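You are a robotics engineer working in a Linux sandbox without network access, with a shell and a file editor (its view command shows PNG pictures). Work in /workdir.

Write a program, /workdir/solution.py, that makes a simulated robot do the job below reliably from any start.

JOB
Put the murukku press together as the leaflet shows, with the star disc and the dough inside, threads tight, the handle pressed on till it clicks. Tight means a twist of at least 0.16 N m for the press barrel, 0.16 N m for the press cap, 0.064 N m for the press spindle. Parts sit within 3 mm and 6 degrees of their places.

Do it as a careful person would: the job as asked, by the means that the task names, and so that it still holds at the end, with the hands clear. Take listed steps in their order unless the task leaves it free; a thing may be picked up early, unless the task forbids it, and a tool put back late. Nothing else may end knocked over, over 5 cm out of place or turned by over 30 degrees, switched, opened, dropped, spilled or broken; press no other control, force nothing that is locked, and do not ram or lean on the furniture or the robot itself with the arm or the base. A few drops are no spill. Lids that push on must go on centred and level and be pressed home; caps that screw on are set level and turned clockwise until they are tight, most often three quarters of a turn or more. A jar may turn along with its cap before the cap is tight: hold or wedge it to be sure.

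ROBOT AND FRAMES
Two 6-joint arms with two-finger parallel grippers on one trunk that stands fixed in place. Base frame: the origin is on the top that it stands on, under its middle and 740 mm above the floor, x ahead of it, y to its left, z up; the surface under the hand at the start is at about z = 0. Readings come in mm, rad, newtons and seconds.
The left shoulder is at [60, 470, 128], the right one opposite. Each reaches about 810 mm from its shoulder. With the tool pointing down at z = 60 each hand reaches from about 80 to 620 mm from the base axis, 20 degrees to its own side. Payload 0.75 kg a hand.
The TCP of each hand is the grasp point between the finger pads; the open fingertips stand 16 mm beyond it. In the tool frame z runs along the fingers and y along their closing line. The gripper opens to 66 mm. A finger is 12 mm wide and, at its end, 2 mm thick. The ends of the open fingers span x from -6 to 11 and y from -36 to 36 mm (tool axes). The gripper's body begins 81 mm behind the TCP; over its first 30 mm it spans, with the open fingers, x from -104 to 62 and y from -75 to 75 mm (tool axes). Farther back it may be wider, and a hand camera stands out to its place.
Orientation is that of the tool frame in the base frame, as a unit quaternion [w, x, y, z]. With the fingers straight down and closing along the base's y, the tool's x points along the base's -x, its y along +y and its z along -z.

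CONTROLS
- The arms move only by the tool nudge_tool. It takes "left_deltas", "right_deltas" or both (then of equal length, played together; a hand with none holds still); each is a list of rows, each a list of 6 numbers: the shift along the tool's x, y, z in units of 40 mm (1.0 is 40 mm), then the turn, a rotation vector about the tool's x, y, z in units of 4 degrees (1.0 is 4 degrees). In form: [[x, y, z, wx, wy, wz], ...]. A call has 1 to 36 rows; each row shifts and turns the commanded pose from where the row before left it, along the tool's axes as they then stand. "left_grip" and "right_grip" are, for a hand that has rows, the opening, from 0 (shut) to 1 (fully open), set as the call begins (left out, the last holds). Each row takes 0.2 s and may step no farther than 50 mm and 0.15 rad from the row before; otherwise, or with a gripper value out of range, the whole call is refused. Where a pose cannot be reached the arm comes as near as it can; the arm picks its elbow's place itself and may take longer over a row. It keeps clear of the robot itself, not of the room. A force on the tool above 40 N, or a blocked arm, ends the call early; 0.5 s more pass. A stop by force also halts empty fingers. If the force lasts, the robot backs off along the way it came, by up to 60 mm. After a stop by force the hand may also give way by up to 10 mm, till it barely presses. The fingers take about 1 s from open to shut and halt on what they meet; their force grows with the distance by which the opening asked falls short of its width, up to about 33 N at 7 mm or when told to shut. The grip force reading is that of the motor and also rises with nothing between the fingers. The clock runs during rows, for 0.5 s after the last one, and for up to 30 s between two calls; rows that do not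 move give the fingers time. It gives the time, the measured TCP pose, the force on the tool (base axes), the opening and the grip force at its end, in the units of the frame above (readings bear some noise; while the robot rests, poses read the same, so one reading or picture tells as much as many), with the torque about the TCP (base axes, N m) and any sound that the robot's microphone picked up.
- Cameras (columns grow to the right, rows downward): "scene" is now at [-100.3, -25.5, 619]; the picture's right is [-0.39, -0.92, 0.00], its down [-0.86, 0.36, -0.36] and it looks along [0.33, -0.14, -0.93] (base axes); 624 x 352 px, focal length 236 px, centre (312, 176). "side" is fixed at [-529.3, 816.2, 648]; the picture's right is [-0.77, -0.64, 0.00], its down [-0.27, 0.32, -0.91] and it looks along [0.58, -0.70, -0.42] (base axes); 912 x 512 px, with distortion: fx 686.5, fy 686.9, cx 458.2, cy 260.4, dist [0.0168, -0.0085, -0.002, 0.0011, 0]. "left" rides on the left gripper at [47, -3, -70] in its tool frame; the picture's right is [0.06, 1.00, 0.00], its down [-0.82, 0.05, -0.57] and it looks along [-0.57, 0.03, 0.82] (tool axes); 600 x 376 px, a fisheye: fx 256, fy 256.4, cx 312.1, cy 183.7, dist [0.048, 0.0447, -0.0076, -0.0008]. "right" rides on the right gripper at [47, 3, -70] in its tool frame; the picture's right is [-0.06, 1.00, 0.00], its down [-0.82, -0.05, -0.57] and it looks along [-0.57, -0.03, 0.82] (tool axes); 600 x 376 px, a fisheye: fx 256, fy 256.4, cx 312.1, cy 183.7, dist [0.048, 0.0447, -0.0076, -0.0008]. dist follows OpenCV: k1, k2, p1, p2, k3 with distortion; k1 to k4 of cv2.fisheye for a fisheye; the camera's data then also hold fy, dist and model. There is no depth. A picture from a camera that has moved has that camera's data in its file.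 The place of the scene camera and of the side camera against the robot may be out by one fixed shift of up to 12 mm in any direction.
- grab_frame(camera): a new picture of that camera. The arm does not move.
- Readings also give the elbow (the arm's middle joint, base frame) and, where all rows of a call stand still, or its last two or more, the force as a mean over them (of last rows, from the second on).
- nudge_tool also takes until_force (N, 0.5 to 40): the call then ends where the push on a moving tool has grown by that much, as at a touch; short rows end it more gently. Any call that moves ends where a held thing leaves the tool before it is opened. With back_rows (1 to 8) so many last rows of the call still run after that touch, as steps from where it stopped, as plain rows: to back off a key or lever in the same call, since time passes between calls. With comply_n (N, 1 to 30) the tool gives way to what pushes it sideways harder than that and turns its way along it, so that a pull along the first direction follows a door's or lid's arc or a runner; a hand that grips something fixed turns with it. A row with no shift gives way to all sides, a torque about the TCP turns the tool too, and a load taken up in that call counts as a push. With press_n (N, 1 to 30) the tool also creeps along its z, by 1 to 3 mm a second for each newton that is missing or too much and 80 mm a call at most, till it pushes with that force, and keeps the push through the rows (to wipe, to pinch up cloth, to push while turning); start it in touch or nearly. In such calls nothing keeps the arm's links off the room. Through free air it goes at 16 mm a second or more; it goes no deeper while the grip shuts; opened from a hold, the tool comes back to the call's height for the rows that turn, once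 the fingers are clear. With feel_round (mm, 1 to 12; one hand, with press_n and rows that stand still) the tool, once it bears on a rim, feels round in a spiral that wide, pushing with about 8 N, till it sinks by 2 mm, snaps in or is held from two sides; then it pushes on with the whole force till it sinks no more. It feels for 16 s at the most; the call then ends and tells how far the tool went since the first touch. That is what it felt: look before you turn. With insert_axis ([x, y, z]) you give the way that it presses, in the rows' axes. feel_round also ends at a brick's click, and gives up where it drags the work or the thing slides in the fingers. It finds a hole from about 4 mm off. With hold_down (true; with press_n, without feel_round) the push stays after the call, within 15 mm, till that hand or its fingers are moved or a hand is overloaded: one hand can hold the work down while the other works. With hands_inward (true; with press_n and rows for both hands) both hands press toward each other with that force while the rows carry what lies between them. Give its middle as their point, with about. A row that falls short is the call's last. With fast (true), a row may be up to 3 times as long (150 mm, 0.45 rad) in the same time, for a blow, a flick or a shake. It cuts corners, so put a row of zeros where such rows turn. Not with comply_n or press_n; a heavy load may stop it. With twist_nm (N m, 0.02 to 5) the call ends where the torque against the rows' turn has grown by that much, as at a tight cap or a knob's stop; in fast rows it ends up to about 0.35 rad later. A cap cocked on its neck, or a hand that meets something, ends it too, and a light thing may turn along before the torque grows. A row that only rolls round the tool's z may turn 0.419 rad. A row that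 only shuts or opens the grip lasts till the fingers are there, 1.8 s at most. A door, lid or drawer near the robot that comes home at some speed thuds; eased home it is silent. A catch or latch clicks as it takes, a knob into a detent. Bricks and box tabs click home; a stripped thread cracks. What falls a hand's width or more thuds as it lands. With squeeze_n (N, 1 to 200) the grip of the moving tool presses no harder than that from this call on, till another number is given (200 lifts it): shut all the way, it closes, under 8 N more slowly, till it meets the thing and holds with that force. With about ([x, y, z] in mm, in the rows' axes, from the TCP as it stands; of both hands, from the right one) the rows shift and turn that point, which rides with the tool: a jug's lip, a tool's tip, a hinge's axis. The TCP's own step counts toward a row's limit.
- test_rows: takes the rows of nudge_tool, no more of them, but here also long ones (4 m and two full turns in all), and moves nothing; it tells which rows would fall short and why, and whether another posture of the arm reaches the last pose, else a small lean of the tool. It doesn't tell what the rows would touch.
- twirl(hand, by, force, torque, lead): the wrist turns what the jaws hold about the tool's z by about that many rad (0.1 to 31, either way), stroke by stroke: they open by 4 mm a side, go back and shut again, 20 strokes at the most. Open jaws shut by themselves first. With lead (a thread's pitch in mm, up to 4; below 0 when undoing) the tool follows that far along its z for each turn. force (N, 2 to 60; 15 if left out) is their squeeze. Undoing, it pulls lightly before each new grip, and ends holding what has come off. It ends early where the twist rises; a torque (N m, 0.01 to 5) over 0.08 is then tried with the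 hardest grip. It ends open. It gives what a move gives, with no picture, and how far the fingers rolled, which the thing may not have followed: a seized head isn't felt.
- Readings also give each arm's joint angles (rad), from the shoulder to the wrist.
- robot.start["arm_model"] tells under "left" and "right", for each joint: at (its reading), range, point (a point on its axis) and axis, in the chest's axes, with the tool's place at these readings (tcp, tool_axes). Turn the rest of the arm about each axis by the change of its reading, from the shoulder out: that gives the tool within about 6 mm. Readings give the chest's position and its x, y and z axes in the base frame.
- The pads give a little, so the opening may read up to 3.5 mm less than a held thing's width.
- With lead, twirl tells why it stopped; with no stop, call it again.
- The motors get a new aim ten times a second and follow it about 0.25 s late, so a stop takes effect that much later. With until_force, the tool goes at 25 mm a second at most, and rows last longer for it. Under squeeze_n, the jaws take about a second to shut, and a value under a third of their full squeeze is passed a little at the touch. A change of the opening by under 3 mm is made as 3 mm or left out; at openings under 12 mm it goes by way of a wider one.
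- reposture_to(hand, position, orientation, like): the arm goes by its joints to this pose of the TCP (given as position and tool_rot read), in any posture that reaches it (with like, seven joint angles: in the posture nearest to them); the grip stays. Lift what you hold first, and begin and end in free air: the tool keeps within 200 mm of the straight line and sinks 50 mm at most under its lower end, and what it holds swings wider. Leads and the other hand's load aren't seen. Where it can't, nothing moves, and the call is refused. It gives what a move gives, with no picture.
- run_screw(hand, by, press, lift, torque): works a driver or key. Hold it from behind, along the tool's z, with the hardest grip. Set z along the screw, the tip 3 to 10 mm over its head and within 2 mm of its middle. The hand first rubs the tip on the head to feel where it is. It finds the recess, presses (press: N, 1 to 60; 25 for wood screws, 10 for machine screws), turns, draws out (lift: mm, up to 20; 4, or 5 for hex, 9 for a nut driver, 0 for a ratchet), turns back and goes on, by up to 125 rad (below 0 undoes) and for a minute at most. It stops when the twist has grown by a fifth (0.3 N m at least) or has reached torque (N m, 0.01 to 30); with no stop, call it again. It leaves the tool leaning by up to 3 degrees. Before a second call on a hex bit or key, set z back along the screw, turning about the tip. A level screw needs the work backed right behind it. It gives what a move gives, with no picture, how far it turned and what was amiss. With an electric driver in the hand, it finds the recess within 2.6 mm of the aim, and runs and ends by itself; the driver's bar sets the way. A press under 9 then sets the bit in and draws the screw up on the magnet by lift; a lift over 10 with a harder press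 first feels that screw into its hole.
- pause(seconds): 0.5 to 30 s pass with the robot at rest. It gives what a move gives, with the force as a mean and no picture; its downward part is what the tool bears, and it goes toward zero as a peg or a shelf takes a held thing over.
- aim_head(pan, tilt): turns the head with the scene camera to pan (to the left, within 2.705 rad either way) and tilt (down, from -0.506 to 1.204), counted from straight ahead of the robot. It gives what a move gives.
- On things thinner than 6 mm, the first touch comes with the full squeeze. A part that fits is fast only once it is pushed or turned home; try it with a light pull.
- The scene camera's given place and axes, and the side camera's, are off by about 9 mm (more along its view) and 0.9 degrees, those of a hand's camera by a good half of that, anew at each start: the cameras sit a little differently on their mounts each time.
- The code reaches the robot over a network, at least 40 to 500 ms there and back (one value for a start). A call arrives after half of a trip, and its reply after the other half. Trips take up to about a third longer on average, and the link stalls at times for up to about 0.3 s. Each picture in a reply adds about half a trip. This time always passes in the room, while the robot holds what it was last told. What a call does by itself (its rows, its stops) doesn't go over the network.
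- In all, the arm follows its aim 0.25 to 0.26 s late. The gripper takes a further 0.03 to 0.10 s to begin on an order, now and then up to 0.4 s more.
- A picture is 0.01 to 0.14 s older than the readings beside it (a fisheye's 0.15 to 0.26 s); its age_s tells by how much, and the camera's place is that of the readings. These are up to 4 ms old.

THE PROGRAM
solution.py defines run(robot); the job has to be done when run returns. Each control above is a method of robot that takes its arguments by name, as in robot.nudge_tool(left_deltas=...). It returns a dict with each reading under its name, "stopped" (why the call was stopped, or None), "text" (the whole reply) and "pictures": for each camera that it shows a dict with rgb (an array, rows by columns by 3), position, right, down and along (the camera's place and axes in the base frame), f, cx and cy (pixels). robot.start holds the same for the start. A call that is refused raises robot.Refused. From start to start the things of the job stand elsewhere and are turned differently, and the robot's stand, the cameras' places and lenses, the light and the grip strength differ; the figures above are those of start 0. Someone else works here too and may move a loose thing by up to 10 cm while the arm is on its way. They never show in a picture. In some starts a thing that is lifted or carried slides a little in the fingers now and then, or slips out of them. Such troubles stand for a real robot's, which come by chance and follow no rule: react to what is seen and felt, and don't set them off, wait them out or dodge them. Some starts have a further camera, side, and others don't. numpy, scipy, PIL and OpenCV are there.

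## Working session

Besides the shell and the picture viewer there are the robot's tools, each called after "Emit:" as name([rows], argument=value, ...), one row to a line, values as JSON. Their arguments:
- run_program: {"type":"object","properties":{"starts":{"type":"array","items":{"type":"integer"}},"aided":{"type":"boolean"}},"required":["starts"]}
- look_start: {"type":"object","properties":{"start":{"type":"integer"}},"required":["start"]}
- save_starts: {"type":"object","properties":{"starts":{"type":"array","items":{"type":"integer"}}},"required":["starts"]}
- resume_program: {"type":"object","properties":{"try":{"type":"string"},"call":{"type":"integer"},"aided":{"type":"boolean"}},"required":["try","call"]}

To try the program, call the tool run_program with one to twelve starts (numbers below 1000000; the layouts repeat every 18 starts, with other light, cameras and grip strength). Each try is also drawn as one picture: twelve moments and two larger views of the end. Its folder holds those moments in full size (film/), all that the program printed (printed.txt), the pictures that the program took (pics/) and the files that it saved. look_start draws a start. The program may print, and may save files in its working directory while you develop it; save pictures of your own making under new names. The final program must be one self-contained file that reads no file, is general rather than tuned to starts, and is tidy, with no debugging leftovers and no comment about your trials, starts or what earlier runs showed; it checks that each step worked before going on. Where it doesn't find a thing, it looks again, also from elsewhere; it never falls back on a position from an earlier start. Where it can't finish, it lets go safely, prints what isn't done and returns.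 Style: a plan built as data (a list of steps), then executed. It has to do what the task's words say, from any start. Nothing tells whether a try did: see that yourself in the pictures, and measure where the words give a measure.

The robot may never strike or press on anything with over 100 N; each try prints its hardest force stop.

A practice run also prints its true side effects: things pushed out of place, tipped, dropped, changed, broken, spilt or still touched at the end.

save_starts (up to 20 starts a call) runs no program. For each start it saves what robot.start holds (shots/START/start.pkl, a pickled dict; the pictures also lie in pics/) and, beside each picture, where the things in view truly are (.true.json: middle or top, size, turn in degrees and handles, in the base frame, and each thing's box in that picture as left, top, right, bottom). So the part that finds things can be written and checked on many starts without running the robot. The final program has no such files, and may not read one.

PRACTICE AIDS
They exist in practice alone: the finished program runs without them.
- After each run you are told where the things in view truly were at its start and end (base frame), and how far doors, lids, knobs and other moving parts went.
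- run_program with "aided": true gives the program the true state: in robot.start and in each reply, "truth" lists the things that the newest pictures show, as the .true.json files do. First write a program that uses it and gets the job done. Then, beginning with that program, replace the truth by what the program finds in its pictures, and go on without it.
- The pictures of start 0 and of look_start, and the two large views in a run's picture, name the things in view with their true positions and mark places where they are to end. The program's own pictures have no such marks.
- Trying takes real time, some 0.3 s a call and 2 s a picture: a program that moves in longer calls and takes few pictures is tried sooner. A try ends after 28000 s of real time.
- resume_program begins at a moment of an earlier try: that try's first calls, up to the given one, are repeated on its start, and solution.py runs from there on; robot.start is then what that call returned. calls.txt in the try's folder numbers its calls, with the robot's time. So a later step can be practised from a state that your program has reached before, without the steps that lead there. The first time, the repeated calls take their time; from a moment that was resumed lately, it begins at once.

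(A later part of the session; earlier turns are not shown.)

```bash
cd /workdir && cat src/70_job.py
```

```text
# ---------------------------------------------------------------------------------------------
# Skills
# ---------------------------------------------------------------------------------------------

class Part(typing.NamedTuple):
    """How a part is handled. Heights in the press are those of its underside over the table."""

    side: str           # the hand that fetches it, if it can
    grasp: float        # height of the TCP over its underside
    width: float
    squeeze: float
    lift: float         # straight up, to get it off where it stands
    support: str        # what it goes into or onto
    entry: float        # height at which it meets the support
    inside: float       # height below which it has surely gone in
    rest: float         # height at which it is let go, or begins to turn
    home: float         # height at the end
    turns: float = 0    # of its thread, till it is tight
    twist: float = 0    # N m that it is tightened with


PARTS = {
    "ring": Part("right", 19, 60, 200, 15, "", 0, 0, 0, 0),
    "disc": Part("left", 10, 49, 15, 18, "ring", 23, 23, 23, 4),
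    "barrel": Part("left", 95, 50, 200, 15, "ring", 15, 13, 11, 7, 2, 0.25),
    "dough": Part("left", 72, 36, 4, 20, "barrel", 112, 108, 59, 7),
    "piston": Part("right", 36, 14, 25, 15, "barrel", 112, 108, 81, 77),
    "cap": Part("right", 18, 58, 200, 15, "barrel", 112, 109, 106, 102, 2, 0.25),
    "spindle": Part("right", 86, 22, 200, 40, "cap", 128, 123.3, 121, 109, 3, 0.11),
    "handle": Part("right", 24, 17, 200, 28, "spindle", 210, 205, 199, 197),
}
# A part that has toppled is taken at one of these heights on its axis, where it has the width given.
WAISTS = {"ring": {2: 60}, "disc": {1.5: 49}, "barrel": {50: 50, 25: 50, 80: 50}, "dough": {32: 36, 20: 36},
          "piston": {9: 42}, "cap": {7.5: 58}, "spindle": {80: 22, 55: 7, 20: 7}, "handle": {6: 17}}
# These go so high on the press that a level hand can set them on; the others change hands to be righted.
SET_SIDEWAYS = "spindle", "handle"
UNFIT = 100
YAWS = np.arange(-180, 180, 15) * DEG
WOUND = 2.9     # the wrist rolls this far to either side
CARRIED = 60    # lifted so far, a part clears all the low things on the table
BACK = Pose((-25, 0, 0))    # from there the hand's camera sees past what the fingers hold
PAD = Pose((3.8, 0, 0))     # the middle of the fingers' width


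def bearings(thing):
    """The yaws, in a part's axes, at which the fingers can close on it."""
    play = {"ring": 35, "handle": 5}.get(thing.name, 180) * DEG
    return [yaw for yaw in YAWS if abs(wrap(yaw, np.pi)) < play]


def square(grasp):
    """Whether a tool pose in a part's axes points straight along the part."""
    return grasp.tilt > 165 * DEG


def crosswise(grasp):
    return grasp.tilt < 135 * DEG


def opening_for(width):
    return min(width + 26, 2.4 * width, 66)


def counter_grasps(thing, given, width):
    """The square grasps on a part that leave room for a hand which holds it at given, with some width."""
    part, giver = PARTS[thing.name], hand_shape(round(width))
    taker = hand_shape(round(opening_for(part.width)))
    takes = [hand_at(part.grasp * EZ, yaw) for yaw in bearings(thing)]
    gaps = [min(giver.gap(given.local(take @ taker.surface)), taker.gap(take.local(given @ giver.surface)))
            for take in takes]
    return [takes[i] for i in np.argsort(gaps)[::-1][:4] if gaps[i] > 5]


def awkwardness(thing, grasp, width):
    """A cost for holding a part so; from UNFIT on it cannot be brought to its place with that hold."""
    if not crosswise(grasp):
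        return 25 * (not square(grasp)) + 0.3 * abs(wrap(grasp.yaw, np.pi)) / DEG * (thing.name == "ring")
    if thing.name not in SET_SIDEWAYS:
        return 10 * abs(grasp.R[2, 2]) + UNFIT * (not counter_grasps(thing, grasp, width + 6))
    # The camera has to end up over the hand, and the hand must not point upward.
    low = PARTS[thing.name].grasp - grasp.p[2]
    return 30 * abs(grasp.R[2, 2]) + low / 2 + UNFIT * (grasp.R[2, 0] < 0 or grasp.R[2, 2] > 0.25 or low > 45)


def withdrawn(pose, distance):
    return drawn_back(pose, distance).raised(0.3 * distance)


def wedges():
    """Poses of the shut left fingers 1.5 mm before a wing, in the ring's axes, and their gaps to SWEEP."""
    fingers, face = Shape(0, hand_shape(0).solids[:6]), lattice(np.linspace(36, 62, 8), [-4], [2, 8, 14, 20])
    for yaw, lean, roll in itertools.product((135, 150, 165, 180, 195), (44, 48), (-90, 90)):
        R = hand_at((0, 0, 0), yaw * DEG, lean * DEG).R @ rot(roll * DEG * EZ)
        pose = Pose((50, -4, 8) - R @ (3, 0, 16), R)
        while fingers.distance(pose.local(face)).min() < 1.5:
            pose = pose.shifted(-0.5 * EY)
        gap = SWEEP.gap(pose.raised(-107) @ hand_shape(0).surface)
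        if gap > 4:
            yield pose, gap
            yield upright((0, 0, 0), np.pi) @ pose, gap


# The room that a hand needs to roll all the way round, with z up from its TCP.
SWEEP = Shape(0, [Tube(0, norm(np.maximum(abs(box.low), abs(box.high))[:2]), -box.high[2], -box.low[2])
                  for box in hand_shape(62).solids])
WEDGES = list(wedges())


class Job:
    """The skills that the plan calls on. Each can be called again after it has failed."""

    def __init__(self, robot):
        self.robot, self.world = robot, World(robot.start)
        self.arms = {side: Arm(robot, self.world, side) for side in SIDE}
        self.left, self.right, self.ring = self.arms["left"], self.arms["right"], self.world["ring"]
        self.wedged = None      # the left tool's pose in the ring's axes, while it holds the ring
        self.turned = {}        # how far each part that sits on its thread has been turned
        self.origins = {}       # where each part was taken from
        self.pictures = {}      # the newest one of each camera

    @property
    def press(self):
        return self.world.group(self.ring)

    def other(self, arm):
        return self.left if arm is self.right else self.right

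    def holder(self, thing):
        return next((arm for arm in self.arms.values() if arm.hand.held is thing), None)

    def in_press(self, thing):
        return self.ring.pose.inv() @ thing.pose

    # Looking

    def look(self, camera, *sought, data=None):
        """Take a picture into the belief; gives the things that it confirms."""
        data = data or self.robot.grab_frame(camera=camera)["pictures"][camera]
        self.pictures[camera] = picture = self.world.develop(camera, data)
        self.world.take_stock(picture)
        return self.world.update(picture, sought)

    def watch(self, arm, thing):
        """Look with a hand's camera; the thing has to be about where it was thought to be."""
        before, thing.missed = thing.pose, False
        seen = self.look(arm.side, thing)
        if thing.missed or norm(thing.pose.p - before.p) > 20 or thing.pose.R[:, 2] @ before.R[:, 2] < 0.8:
            raise Failed(f"the {thing.name} is not where it was")
        return thing in seen

    def survey(self):
        """Find the things, and learn the arms' errors from a few views of them."""
        self.look("scene", data=self.robot.start["pictures"]["scene"])
        for arm in self.arms.values():
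            self.park(arm)
            self.look(arm.side)
        self.look("scene")
        for arm in (self.right, self.left):
            self.make_way(arm)
            self.go_near(arm, [(170, 130, 190)], (100, 120, 140))
            self.look(arm.side)

    def lookouts(self, thing):
        """Moves to one place after another from which a thing might be seen; yields the camera to use."""
        arms = sorted(self.arms.values(), key=lambda arm: arm.side != PARTS[thing.name].side)
        x, y, _ = thing.middle if thing.base else (150, 0, 0)
        for place in (None, (170, 130, 190), (90, 260, 230), (250, 280, 230)):
            for arm, yaws in itertools.product(arms, ((60, 90, 120), (-120, -90, -60))):
                try:
                    self.make_way(arm)
                    self.go_near(arm, [place or (x, SIDE[arm.side] * y, 160)], yaws, 0)
                except Failed:
                    continue
                yield arm.side
            with contextlib.suppress(Failed):
                self.withdraw()
            thing.fallen = self.world.group(thing) == [thing] and not (self.left.hand.held or self.right.hand.held)
            yield "scene"

    def find(self, thing):
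        """Look for a thing, from more and more places, until it is seen."""
        if thing.base is None or thing.missed:
            self.look("scene")
        cameras = self.lookouts(thing)
        while True:
            if thing.base and thing.fallen and not thing.missed:
                self.examine(thing)
            if thing.base and not thing.missed:
                return
            camera = next(cameras, None)
            if camera is None:
                raise Failed(f"the {thing.name} is nowhere to be seen")
            self.look(camera, thing)
            if thing.missed and thing.parent is self.world.belief:
                self.world.seek_again(thing, self.pictures[camera], 400)

    def examine(self, thing):
        """Tell from close by how a part lies that may have fallen; it counts as missed if it is not there."""
        height = max(95, SHAPES[thing.name].height + 45)
        for _ in range(2):
            x, y, _ = thing.middle
            poses = [hand_at((x, y, height + rise), yaw, pitch * DEG)
                     for yaw in YAWS[::2] for rise, pitch in ((0, 0), (50, 0), (30, -25), (30, 25))]
            try:
                arm, pose = self.choose_arm(thing, {pose: [pose] for pose in poses}, width=lambda _: 66,
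                                            penalty=lambda pose: pose.p[2] / 2 + 60 * (np.pi - pose.tilt))
            except Failed:
                return
            arm.grip(66)
            arm.travel(pose)
            self.look(arm.side)
            thing.missed = not self.world.seek_again(thing, self.pictures[arm.side], 200)
            if thing.missed or norm(thing.middle[:2] - (x, y)) < 40:
                break
        thing.fallen = thing.missed or thing.pose.tilt > 3 * DEG

    # Getting about

    def go_near(self, arm, places, yaws, within=25):
        """Go to one of some places, which are given for the left hand and mirrored for the right one."""
        sign = SIDE[arm.side]
        poses = [hand_at((x, sign * y, z), -sign * yaw * DEG) for x, y, z in places for yaw in yaws]
        if min(norm(pose.p - arm.hand.pose.p) for pose in poses) > within:
            arm.travel(arm.choose({pose: [pose] for pose in poses}))

    def park(self, arm):
        if arm is self.left:
            self.unwedge()
        self.go_near(arm, [(150, 270, 230), (200, 330, 230)], (70, 100))

    def make_way(self, arm):
        """Free an arm for other work; the other one parks, unless it holds the ring."""
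        if arm is self.left:
            self.unwedge()
            self.park(self.right)
        elif not self.wedged:
            self.park(self.left)

    def back_off(self, arm):
        """Draw back, or rise with a load, until the hand is in free air."""
        for _ in range(5):
            if arm.gaps(arm.links.read, self.world.obstacles(arm.hand)).min() > 15:
                break
            pose = arm.hand.pose
            arm.slide(pose.raised(20) if arm.hand.held else drawn_back(pose, 20), free=False)

    def choose_arm(self, thing, options, **terms):
        """The arm that can best take up one of some options near a part, and the key of that option."""
        for arm in sorted(self.arms.values(), key=lambda arm: arm.side != PARTS[thing.name].side):
            if any(arm.posture_for(poses[-1]) is not None for poses in options.values()):
                self.make_way(arm)
                with contextlib.suppress(Failed):
                    return arm, arm.choose(options, **terms)
        raise Failed(f"neither hand can get at the {thing.name}")

    # Fetching and putting down

    def grasps(self, thing):
        """The tool poses, in a part's axes, that it can be taken with, and its width at each."""
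        part, rest = PARTS[thing.name], thing.shape.rest
        if rest.tilt == 0:
            return {hand_at(part.grasp * EZ, yaw, pitch * DEG): part.width
                    for yaw in bearings(thing) for pitch in (0, 25, -25)}
        yaws = bearings(thing) if rest.tilt > 175 * DEG else np.array([0, np.pi]) + np.pi / 2 * (thing.name == "handle")
        return {rest.inv() @ hand_at(rest @ (height * EZ), yaw, pitch * DEG) @ PAD.inv(): width
                for height, width in WAISTS[thing.name].items() for yaw in yaws for pitch in (0, 15, -15, 30, -30)}

    def over_ground(self, pose, opening):
        """How far a tool has to draw back for its fingertips to clear the ground."""
        tips = pose @ lattice([-5, 11], np.outer([1, -1], [opening / 2 - 8, opening / 2, opening / 2 + 6]).ravel(), [16])
        return max((self.world.ground(tips) + 1 - tips[:, 2]).max() / max(-pose.R[2, 2], 0.1), 0)

    def choose_grasp(self, thing):
        """The arm that can best take a part, the width it takes, and its pose at any distance from the grasp."""
        widths, most = self.grasps(thing), 8 if thing.name == "disc" else 15

        def shortfall(grasp):
            return self.over_ground(levelled(thing.pose @ grasp), opening_for(widths[grasp]))

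        def goal(grasp, distance):
            return drawn_back(levelled(thing.pose @ grasp), distance + shortfall(grasp))

        costs = {grasp: awkwardness(thing, grasp, width) + 150 * abs((thing.pose @ grasp).R[2, 1]) + 2 * shortfall(grasp)
                 for grasp, width in widths.items() if shortfall(grasp) < most}
        options = {grasp: [goal(grasp, 0), goal(grasp, 45), goal(grasp, 0).raised(PARTS[thing.name].lift + 15)]
                   for grasp in costs}
        arm, grasp = self.choose_arm(thing, options, but=[thing], penalty=costs.get,
                                     width=lambda grasp: opening_for(widths[grasp]))
        return arm, widths[grasp], functools.partial(goal, grasp)

    def fetch(self, thing):
        """Have a part held so that it can be put into the press. Gives the arm that holds it."""
        arm = self.holder(thing) or self.pick_up(thing)
        if awkwardness(thing, thing.own.inv(), arm.hand.width) >= UNFIT:
            self.put_aside(arm)
            raise Failed(f"the {thing.name} has to be taken another way")
        return self.hand_over(arm) if crosswise(thing.own) and thing.name not in SET_SIDEWAYS else arm

    def close_in(self, arm, thing, goal, short=0):
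        """Bring the open fingers round a part, looking at it on the way."""
        arm.travel(goal(45))
        thing.unsettle(4, 3)
        seen = self.watch(arm, thing)
        arm.reach(goal(22), 1.5, height=3)
        thing.unsettle(1)
        if not (self.watch(arm, thing) or seen):
            thing.missed = True
            raise Failed(f"the {thing.name} cannot be made out")
< truncated lines 309-532 >
...))
        height = max(part.entry + 45, part.home + thing.shape.height + 22)
        first = arm.hand.pose.yaw
        for yaws in (first + np.array([0, -0.5, 0.5]), first + np.array([2, -2, 1.3, -1.3])):
            back = Pose() if thing.name == "disc" else BACK
            poses = [hand_at(self.ring.pose @ (height * EZ), yaw) @ back for yaw in yaws]
            arm.travel(arm.choose({pose: [pose] for pose in poses}, roll=arm.links.read[5]))
            seen = self.look(arm.side, self.ring)
            yield self.pictures[arm.side], seen

    def star_offset(self, picture):
        """How far off the ring's axis a picture shows the star, were the disc lying flat."""
        points = lattice(*[spaced(-14, 14, 0.5)] * 2, [PARTS["disc"].home + 3])
        points = points[norm(points[:, :2]) < 14]
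        pixels = picture.project(self.world.camera(picture).pose.local(self.ring.pose @ points))
        hole = picture.sample(picture.material("yellow|brass|bright"), pixels) < 0.5
        return norm(points[hole, :2].mean(0)) if 0.04 < hole.mean() < 0.35 else np.inf

    def sits(self, thing):
        """Whether a part that has been let go shows where it should be in the press."""
        views, height = self.views_into_press(thing), self.due_height(thing)
        if thing.name == "disc":
            return all(self.star_offset(picture) < 2 for picture, _ in views)
        play = 7 if thing.name in ("dough", "piston") else 3
        return any(thing in seen and abs(self.in_press(thing).p[2] - height) < play for _, seen in views)

    def inspect(self, thing):
        if not self.sits(thing):
            raise Failed(f"the {thing.name} does not sit in its place")

    def put_in(self, name):
        """Lower a loose part into the press as far as the fingers allow, and let it go."""
        part, thing = PARTS[name], self.world[name]
        if thing.parent is not self.ring:
            arm = self.fetch(thing)
            goal = self.bring(arm, thing)
            height = part.rest
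            if not square(thing.own):
                fingers = thing.own.local(hand_shape(0).surface)
                height = self.world[part.support].shape.height + PARTS[part.support].home + 2
                height -= fingers[norm(fingers[:, :2]) < 40, 2].min()
            if part.inside < part.entry:
                arm.slide(goal(part.entry - 10), 4, free=False)
                self.check_depth(arm, thing)
            arm.slide(goal(height), 6, free=False)
            arm.press(0)
            self.let_go(arm)
            self.expect_in_press(thing, 2.5)
            arm.slide(arm.hand.pose.raised(max(part.entry - height, 0) + 25))
        self.inspect(thing)
        thing.enclosed = True

    def set_on(self, name):
        """Set a part level on its thread or peg. A hand that can turn it keeps hold of it."""
        part, thing = PARTS[name], self.world[name]
        if thing not in self.turned:
            arm = self.fetch(thing)
            goal = self.bring(arm, thing)
            self.world.heard = ""
            arm.slide(goal(part.rest), 4, free=False)
            arm.press(4)
            arm.press(4)
            self.check_depth(arm, thing)
            self.turned[thing] = 0.0
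            if not self.can_turn(arm):
                self.leave(arm)

    def leave(self, arm):
        """Let go of a part that sits on its thread or peg, and rise clear of it."""
        arm.press(0)
        thing = arm.hand.held
        part, slanting = PARTS[thing.name], not square(thing.own)
        self.let_go(arm, None if slanting else 66)
        self.expect_in_press(thing, 0.3)
        pose = arm.hand.pose
        arm.slide(drawn_back(pose, 50) if slanting else pose.raised(thing.shape.height + 20 - part.grasp), 8)

    # Screwing

    def wedge_pose(self, place, least=2):
        """Where, in the ring's axes, the shut left fingers best keep a wing from turning clockwise."""
        arm, rated = self.left, {}
        obstacles = self.world.standing(self.press + [self.world["barrel"]])
        for pose, gap in WEDGES:
            points = np.vstack([withdrawn(place @ pose, back) @ hand_shape(0).surface for back in (0, 40)])
            room = min(shape.gap(at.local(points)) for shape, at in obstacles)
            angles = arm.posture_for(place @ pose) if room > least else None
            if angles is not None and arm.posture_for(withdrawn(place @ pose, 40)) is not None:
                rated[pose] = min(room / 2, gap) - 20 * max(0.6 - angles[4], 0)
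        return max(rated, key=rated.get, default=None)

    def wedge(self):
        """Have the left fingers stand before a wing of the ring."""
        arm, ring = self.left, self.ring
        off = norm((ring.pose @ self.wedged).p - arm.hand.pose.p) if self.wedged else np.inf
        if off > 15:
            self.unwedge()
            pose = self.wedge_pose(ring.pose)
            if pose is None:
                raise Failed("no room to hold the ring's wing")
            arm.grip(0, 10)
            arm.travel(withdrawn(ring.pose @ pose, 40))
            ring.unsettle(2, 5)
            self.watch(arm, ring)
            self.wedged = pose
            arm.reach(withdrawn(ring.pose @ pose, 15), 1.5, height=2)
            self.watch(arm, ring)
        if off > 5:
            arm.reach(ring.pose @ self.wedged, 1.5, pace=6)

    def unwedge(self):
        if self.wedged:
            self.wedged, pose = None, self.left.hand.pose
            aside = 8 * unit(np.cross(pose.p - self.ring.pose.p, EZ))
            self.left.slide(withdrawn(pose, 40).shifted(aside), free=False)

    def grip_in_press(self, thing, roll):
        """Take a centred grip from above on a part in the press, at about a given roll of the wrist."""
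        arm, grasp = self.right, PARTS[thing.name].grasp

        def along(yaw):
            return yaw + wrap(thing.pose.yaw - yaw, np.pi) * bool(thing.shape.period)

        if arm.hand.width < 64:
            arm.grip(66)
        angles = arm.posture_over(thing.top + 20 * EZ, roll)
        if angles is not None:
            yaw = arm.pose_at(angles).yaw
            angles[5] -= (along(yaw) - yaw) * arm.clockwise
        arm.travel(angles)
        self.watch(arm, thing)
        yaw = along(arm.hand.pose.yaw)
        arm.settle(hand_at(thing.top + 20 * EZ, yaw), 1.5, height=3)
        arm.reach(hand_at(thing.pose @ (grasp * EZ), yaw), 1.3, pace=6)
        self.take_hold(arm, thing, PARTS[thing.name].width)

    def stroke(self, thing):
        """Turn the held part as far as the wrist goes. Tells if the full twist was met."""
        arm, part = self.right, PARTS[thing.name]
        needed, resisted = 2 * np.pi * part.turns, False
        while (room := WOUND - arm.links.read[5] * arm.clockwise) > 0.1:
            # This also slackens the wrist, for the twist is counted from the start of each turn.
            arm.press(4)
            start, loose = arm.links.read[5], needed - 0.45 - self.turned[thing]
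            slow = resisted or loose < 0.15
            angle = min(room, 1.25 if slow else loose)
            stopped = arm.turn(angle, 0.035 if slow else 0.15, (part.rest - part.home) * angle / needed,
                               twist_nm=part.twist if slow else part.twist / 2)
            self.turned[thing] += (arm.links.read[5] - start) * arm.clockwise
            if stopped and "torque" not in stopped:
                raise Failed("the right hand met something")
            if stopped and slow:
                return True
            resisted = bool(stopped)
        return False

    def tighten(self, name):
        """Turn a part down its thread, stroke by stroke, while the left hand holds the ring."""
        arm, part, thing = self.right, PARTS[name], self.world[name]
        needed = 2 * np.pi * part.turns
        self.set_on(name)
        while self.turned[thing] < needed + 2.5 * np.pi:
            if self.wedged:
                self.look("left")
            self.wedge()
            if arm.hand.held is None:
                self.grip_in_press(thing, -WOUND * arm.clockwise)
            tight = self.stroke(thing)
            if tight and self.turned[thing] < needed - 0.7:
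                break
            self.leave(arm)
            if tight:
                return
        self.take_off(thing)
        raise Failed(f"the {name} did not take its thread")

    def take_off(self, thing):
        """Undo a part that jams or spins idly, and lift it off its thread."""
        arm, part = self.right, PARTS[thing.name]
        left = min(self.turned[thing], 2 * np.pi * part.turns) + 0.5
        while left > 0.1:
            if arm.hand.held:
                self.leave(arm)
            self.grip_in_press(thing, WOUND * arm.clockwise)
            angle = min(left, 2 * WOUND)
            arm.turn(-angle, 0.15, (part.home - part.rest) * angle / (2 * np.pi * part.turns))
            left -= angle
            self.turned[thing] = max(left - 0.5, 0)
        del self.turned[thing]
        arm.slide(arm.hand.pose.raised(part.entry - part.rest + 12), 4, free=False)

    # The handle

    def push(self, forces):
        """Bear down harder and harder. Tells if something was heard to snap home."""
        for force in forces:
            if "snap" not in self.world.heard:
                self.right.press(force)
        return "snap" in self.world.heard

    def press_home(self, name):
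        """Press the handle on, in line with the ring's wings, till it clicks."""
        arm, thing = self.right, self.world[name]
        self.set_on(name)
        if "snap" not in self.world.heard:
            self.wedge()
            if arm.hand.held is None:
                self.grip_in_press(thing, 0)
            for _ in range(3):
                self.look("left")
                skew = wrap(self.in_press(thing).yaw, np.pi)
                if abs(skew) > 2 * DEG and "snap" not in self.world.heard:
                    arm.turn(skew, max(abs(skew) / 8, 0.02))
                    self.look("right")
                else:
                    break
            self.push((7, 10, 13))
        if arm.hand.held:
            self.leave(arm)
        if "snap" not in self.world.heard:
            # The bar would slide through the grip, so the shut fingertips do the rest.
            def goal(rise, yaw):
                return hand_at(thing.top + (16 + rise) * EZ, thing.pose.yaw + yaw) @ PAD.inv()

            yaw = arm.choose({yaw: [goal(12, yaw)] for yaw in (np.pi / 2, -np.pi / 2)}, self.press, lambda _: 0)
            arm.slide(Pose(goal(12, yaw).p, arm.hand.pose.R))
            arm.travel(goal(12, yaw))
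            self.watch(arm, thing)
            arm.grip(0)
            arm.reach(goal(4, yaw), pace=5)
            arm.slide(goal(-1, yaw), 3, free=False)
            snapped = self.push((5, 10, 15, 19, 23, 27, 31, 35))
            arm.press(0)
            arm.slide(arm.hand.pose.raised(15), 6)
            arm.grip(66)
            if not snapped:
                raise Failed(f"the {name} did not click")
        thing.loosen(spread(0.5, 1.5, 1, 3))
        self.inspect(thing)

    # Ending, and getting over trouble

    def withdraw(self):
        for arm in (self.right, self.left):
            self.park(arm)

    def lose(self, thing):
        """A part has to be sought, and may lie anyhow."""
        x, y, _ = middle = thing.middle
        thing.put(upright((x, y, self.world.ground(middle[None])[0]), thing.pose.yaw), spread(6, 6, 3))
        thing.as_found = thing.missed = thing.fallen = True
        thing.enclosed = False
        self.turned.pop(thing, None)

    def note_drop(self, arm):
        """A part that slipped out over the press may have fallen into its place."""
        thing = arm.hand.release()
        part = PARTS[thing.name]
        if part.support and norm(self.in_press(thing).p[:2]) < 25:
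            self.expect_in_press(thing, 1.5)
            if part.turns or thing.name == "handle":
                self.turned.setdefault(thing, 0.0)
            arm.grip(66)
            self.back_off(arm)
            if self.sits(thing):
                return
        self.lose(thing)
        arm.grip(66)

    def recover(self, afresh):
        """Get both hands into free air and see how things stand; afresh, a held part is put down too."""
        for arm in self.arms.values():
            arm.shun_choice()
            if arm.hand.lost_hold:
                self.note_drop(arm)
            elif arm.hand.held in self.turned:
                self.leave(arm)
        self.unwedge()
        for arm in sorted(self.arms.values(), key=lambda arm: bool(arm.hand.held)):
            self.back_off(arm)
        self.look("scene")
        for arm in self.arms.values():
            if afresh and (thing := arm.hand.held):
                self.make_way(arm)
                self.put_aside(arm)
                thing.fallen = not arm.hand.held

    def give_up(self):
        """Put down whatever is still held, and take the hands away."""
        for arm in self.arms.values():
            with contextlib.suppress(Failed, self.robot.Refused):
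                if arm.hand.held:
                    self.put_aside(arm)
                self.park(arm)


# ---------------------------------------------------------------------------------------------
# The plan
# ---------------------------------------------------------------------------------------------

PLAN = [
    ("find the parts", Job.survey),
    ("stand the ring where both hands reach it", Job.make_room),
    ("lay the star disc into the ring", Job.put_in, "disc"),
    ("set the barrel into the ring", Job.set_on, "barrel"),
    ("tighten the barrel", Job.tighten, "barrel"),
    ("put the dough into the barrel", Job.put_in, "dough"),
    ("put the piston onto the dough", Job.put_in, "piston"),
    ("set the cap onto the barrel", Job.set_on, "cap"),
    ("tighten the cap", Job.tighten, "cap"),
    ("set the spindle into the cap", Job.set_on, "spindle"),
    ("tighten the spindle", Job.tighten, "spindle"),
    ("set the handle onto the spindle", Job.set_on, "handle"),
    ("press the handle on till it clicks", Job.press_home, "handle"),
    ("take the hands away", Job.withdraw),
]
ATTEMPTS = 10


def carry_out(job, title, skill, *arguments):
    """Do one step of the plan, trying again after trouble. Tells if it was done."""
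    for attempt in range(1, ATTEMPTS + 1):
        try:
            skill(job, *arguments)
            return True
        except (Failed, job.robot.Refused) as trouble:
            print(f"{title}: {trouble}")
            with contextlib.suppress(Failed, job.robot.Refused):
                job.recover(afresh=attempt % 4 == 0)
    return False


def run(robot):
    job = Job(robot)
    for number, step in enumerate(PLAN):
        if not carry_out(job, *step):
            job.give_up()
            print("Not done:", "; ".join(title for title, *_ in PLAN[number:]))
            return
    print("The press is assembled.")
```

```bash
cd /workdir && sed -n 305,535p src/70_job.py
```

```text
        thing.unsettle(1)
        if not (self.watch(arm, thing) or seen):
            thing.missed = True
            raise Failed(f"the {thing.name} cannot be made out")
        arm.reach(goal(short), pace=8)
        thing.unsettle(1)
        self.watch(arm, thing)
        arm.settle(goal(short))

    def pick_up(self, thing):
        self.look("scene")
        self.find(thing)
        arm, width, goal = self.choose_grasp(thing)
        arm.grip(opening_for(width))
        overview = goal(150 - goal(0).p[2])
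        if goal(0).p[2] < 80 and arm.has_room(overview, 15):
            arm.travel(overview)
            self.watch(arm, thing)
        flat = thing.name == "disc" and thing.pose.p[2] < self.world.ground(circle(30, 0) + thing.pose.p).max() + 6
        self.close_in(arm, thing, goal, 3 * flat)
        if flat:
            arm.slide(goal(-2), 3, free=False)
            arm.press(1)
        self.origins[thing] = thing.pose
        self.take_hold(arm, thing, width)
        clear = arm.hand.pose.raised(CARRIED)
        arm.slide(clear if arm.has_room(clear, 12) else arm.hand.pose.raised(PARTS[thing.name].lift), 10)
        self.look(arm.side)
        return arm

    def take_hold(self, arm, thing, width):
        opening = arm.hand.width
        if abs(arm.grip(0, PARTS[thing.name].squeeze) - width + 1) > 4:
            arm.grip(opening)
            raise Failed(f"the fingers missed the {thing.name}")
        if giver := self.holder(thing):
            giver.hand.release()
        arm.hand.hold(thing)

    def let_go(self, arm, opening=None):
        thing = arm.hand.release()
        arm.grip(opening or arm.hand.width + 9)
        return thing

    def meeting(self, giver, taker):
        """A pose in free air for the giver's load, and the grasp that the taker can then make on it."""
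        thing, random = giver.hand.held, np.random.default_rng(len(giver.shunned))
        given = thing.own.inv()
        takes = counter_grasps(thing, given, giver.hand.width + 6)
        if not takes:
            raise Failed(f"the {thing.name} cannot be handed over")
        turns = Rotation.random(3000, random).as_matrix()
        fingers = np.stack([turns @ given.R[:, 2], -turns[:, :, 2]], 1)
        inward = np.outer([-SIDE[giver.side], -SIDE[taker.side]], 0.5 * EY) - EZ
        turns = turns[np.argsort((norm(fingers - inward) ** 2).sum(1))[:400]]
        options, costs = {}, {}
        for R, p in zip(turns, random.uniform((70, -100, 140), (240, 100, 280), (len(turns), 3))):
            place = Pose(p - R @ thing.shape.middle, R)
            for take in takes:
                angles = taker.posture_for(place @ take)
                if angles is not None and taker.posture_for(drawn_back(place @ take, 60)) is not None:
                    options[place, take] = [place @ given, drawn_back(place @ given, 60)]
                    gaps = taker.gaps(angles, self.world.standing())
                    costs[place, take] = taker.strain(angles) + (np.maximum(40 - gaps, 0) ** 2).sum() / 4
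        return giver.choose(options, penalty=costs.get)

    def hand_over(self, giver):
        """Pass a part that was picked up toppled to the other hand, which takes it the proper way."""
        thing, taker = giver.hand.held, self.other(giver)
        width = PARTS[thing.name].width
        self.park(taker)
        taker.grip(opening_for(width))
        place, take = self.meeting(giver, taker)
        giver.travel(place @ thing.own.inv())
        self.look(giver.side)
        giver.hand.hold(giver.hand.release())
        giver.hand.loosen(spread(3, tilt=1.5))
        self.close_in(taker, thing, lambda distance: drawn_back(thing.pose @ take, distance))
        self.take_hold(taker, thing, width)
        giver.grip(giver.hand.width + 14)
        giver.slide(drawn_back(giver.hand.pose, 60), 8)
        self.make_way(taker)
        self.look(taker.side)
        return taker

    def put_down(self, arm, place, roll=None):
        """Set what the hand holds down at a place outside the press."""
        thing = arm.hand.held
        lift, pivot = PARTS[thing.name].lift, place @ thing.shape.middle

        def goal(rise, yaw):
            return upright(pivot + rise * EZ, yaw) @ place.shifted(-pivot) @ thing.own.inv()

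        under = [other for other in self.world.known() if other.shape.distance(other.pose.local(place.p[None])) < 17]
        yaws = (0, np.pi) if SHAPES[thing.name].period else YAWS
        yaw = arm.choose({yaw: [goal(0, yaw), goal(lift, yaw)] for yaw in yaws}, under, roll=roll)
        arm.travel(goal(lift, yaw))
        self.look(arm.side)
        arm.reach(goal(lift - 8, yaw), tip=thing.own.p)
        arm.slide(goal(0, yaw), 4, free=False)
        arm.press(2)
        arm.press(0)
        pose = thing.pose
        self.let_go(arm)
        thing.put(upright((*pose.p[:2], place.p[2]), pose.yaw), spread(5, 0.3, 0.2, 4 * bool(thing.shape.period)))
        thing.as_found = True
        arm.slide(drawn_back(arm.hand.pose, 30), 8)
        if place.tilt > 5 * DEG:
            self.lose(thing)
        else:
            self.watch(arm, thing)

    def put_aside(self, arm):
        """Put what a hand holds back on its holder, or else on a free spot of the table."""
        thing, around = arm.hand.held, self.world.obstacles(arm.hand)
        origin = self.origins[thing]
        places = [origin] if origin.p[2] > 8 and origin.tilt < 5 * DEG else []
        rest = origin.shifted(-origin.p * (1, 1, 0)) if crosswise(thing.own) else upright((0, 0, 0), origin.yaw)
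        spots = lattice(np.arange(20, 280, 20), SIDE[arm.side] * np.arange(-40, 320, 20), [0])
        room = np.min([shape.distance(at.local(spots + 5 * EZ)) for shape, at in around], axis=0)
        places += [rest.shifted(spot) for spot in spots[np.argsort(-room)[:6]]]
        for place in places:
            if arm.hand.held and not arm.hand.lost_hold:
                with contextlib.suppress(Failed):
                    self.put_down(arm, place, roll=np.pi / 2)

    # Finding room for the work

    def suits(self, place, room):
        """Whether both hands can do their work on a press at a place, with some room to spare."""
        for arm, height in ((self.left, 206), (self.right, 256)):
            beyond = place.p + 1.6 * room * unit((place.p - arm.links.points[0]) * (1, 1, 0))
            if arm.posture_over(beyond + height * EZ) is None:
                return False
        around = self.world.standing(self.press + [self.world["barrel"]])
        swept = np.vstack([place.raised(height) @ SWEEP.surface for height in (103, 225)])
        return (all(shape.gap(at.local(swept)) > room for shape, at in around)
                and self.wedge_pose(place, room) is not None)

    def make_room(self):
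        """Leave the ring where it is if it can be worked on there, else move it no more than needed."""
        ring = self.ring
        if not self.holder(ring):
            self.find(ring)
        if ring.parent is self.world.belief and not ring.fallen and self.suits(ring.pose, 9):
            return
        now, around = ring.pose, self.world.standing([ring])
        needs = np.vstack([ring.shape.surface, circle(45, 5), circle(55, 40)])
        hands = [hand_at(PARTS["ring"].grasp * EZ, yaw) @ hand_shape(66).surface for yaw in (0, np.pi)]
        steps = sorted(lattice(*[np.arange(-150, 151, 10)] * 2, [0, -15, 15, -30, 30]), key=norm)
        for room, (dx, dy, turn) in itertools.product((15, 8), steps):
            place = upright((now.p[0] + dx, now.p[1] + dy, 0), now.yaw + turn * DEG)
            if all(all(shape.gap(at.local(place @ points)) > 10 for shape, at in around)
                   for points in (needs, *hands)) and self.suits(place, room):
                return self.put_down(self.fetch(ring), place)
        raise Failed("no place for the ring that both hands reach")

    # Putting parts into the press

    def step_aside(self, arm, pose, support):
        """The level step from a pose, in the tool's axes, after which its camera sees the support past the load."""
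        thing = arm.hand.held

        def shown(shift):
            tool = pose.shifted(shift)
            blockers = [(thing.shape, tool @ thing.own)] + [(member.shape, member.pose) for member in self.press]
            camera = types.SimpleNamespace(pose=tool @ arm.hand.camera.own)
            sight = Sight(support, self.pictures[arm.side], camera, blockers)
            return sight.coverage * len(sight.X) * sight.pixel * (1 - norm(shift) / 120)

        if square(thing.own):
            return BACK @ Pose((0, 28 * (thing.name == "handle"), 0))
        return Pose(max(upright((0, 0, 0), pose.yaw) @ lattice([0, 25, 50, -25], [0, 28], [0]), key=shown) @ pose.R)

    def bring(self, arm, thing):
        """Hold a part just over its place. Gives the tool's pose for any height of the part."""
        part, ring = PARTS[thing.name], self.ring
        support, long = self.world[part.support], thing.name == "handle"
        self.look("scene")
        self.find(ring)

        def goal(height, yaw):
            return upright((*support.top[:2], ring.pose.p[2] + height), yaw + ring.pose.yaw * long) @ thing.own.inv()

        def lookout(yaw):
            return goal(part.entry + 22, yaw) @ aside

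        aside = self.step_aside(arm, goal(part.entry + 22, 0), support)
        yaw = arm.choose({yaw: [goal(part.rest, yaw), lookout(yaw), goal(part.entry + 14, yaw)] for yaw in YAWS},
                         self.press, penalty=lambda yaw: 100 * (long and abs(wrap(yaw, np.pi)) > DEG),
                         roll=-WOUND * arm.clockwise if part.turns and self.can_turn(arm) else None)
        arm.travel(lookout(yaw))
        ring.unsettle(2, 2)
        seen = self.watch(arm, support)
        arm.reach(goal(part.entry + 12, yaw), 1.3, tip=thing.own.p, height=2.5)
        if support not in self.look(arm.side) and not seen:
            raise Failed(f"the {support.name} cannot be made out")
        arm.reach(goal(part.entry + 3, yaw), pace=5, tip=thing.own.p)
        self.look(arm.side)
        arm.settle(goal(part.entry + 3, yaw), tip=thing.own.p)
        return lambda height: goal(height, yaw)

    def can_turn(self, arm):
        """Whether an arm can turn what it holds by rolling its wrist."""
        return arm is self.right and arm.hand.held.own.tilt > 172 * DEG

    def due_height(self, thing):
        """Where a part should sit in the press, going by how far it has been turned."""
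        part = PARTS[thing.name]
        share = min(self.turned.get(thing, 0) / (2 * np.pi * part.turns), 1) if part.turns else 1
        return part.rest + share * (part.home - part.rest)

    def expect_in_press(self, thing, play):
        place = upright(self.due_height(thing) * EZ, self.in_press(thing).yaw)
        thing.put(place, spread(play, play, play, 2 * bool(thing.shape.period)), self.ring)
        thing.enclosed = thing.name == "disc"
        self.ring.unsettle(3.5, 6)

    def check_depth(self, arm, thing):
        self.ring.unsettle(1.5, 1)
        self.look(arm.side)
        if self.in_press(thing).p[2] > PARTS[thing.name].inside or thing.pose.tilt > 4 * DEG:
            raise Failed(f"the {thing.name} did not go in")

    def views_into_press(self, thing):
        """Look down on a part in the press from two sides; yields each picture and what it confirms."""
        part = PARTS[thing.name]
        arm = min(self.arms.values(), key=lambda arm: norm(arm.hand.pose.p - thing.top - 60 * EZ))
        height = max(part.entry + 45, part.home + thing.shape.height + 22)
        first = arm.hand.pose.yaw
        for yaws in (first + np.array([0, -0.5, 0.5]), first + np.array([2, -2, 1.3, -1.3])):
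```

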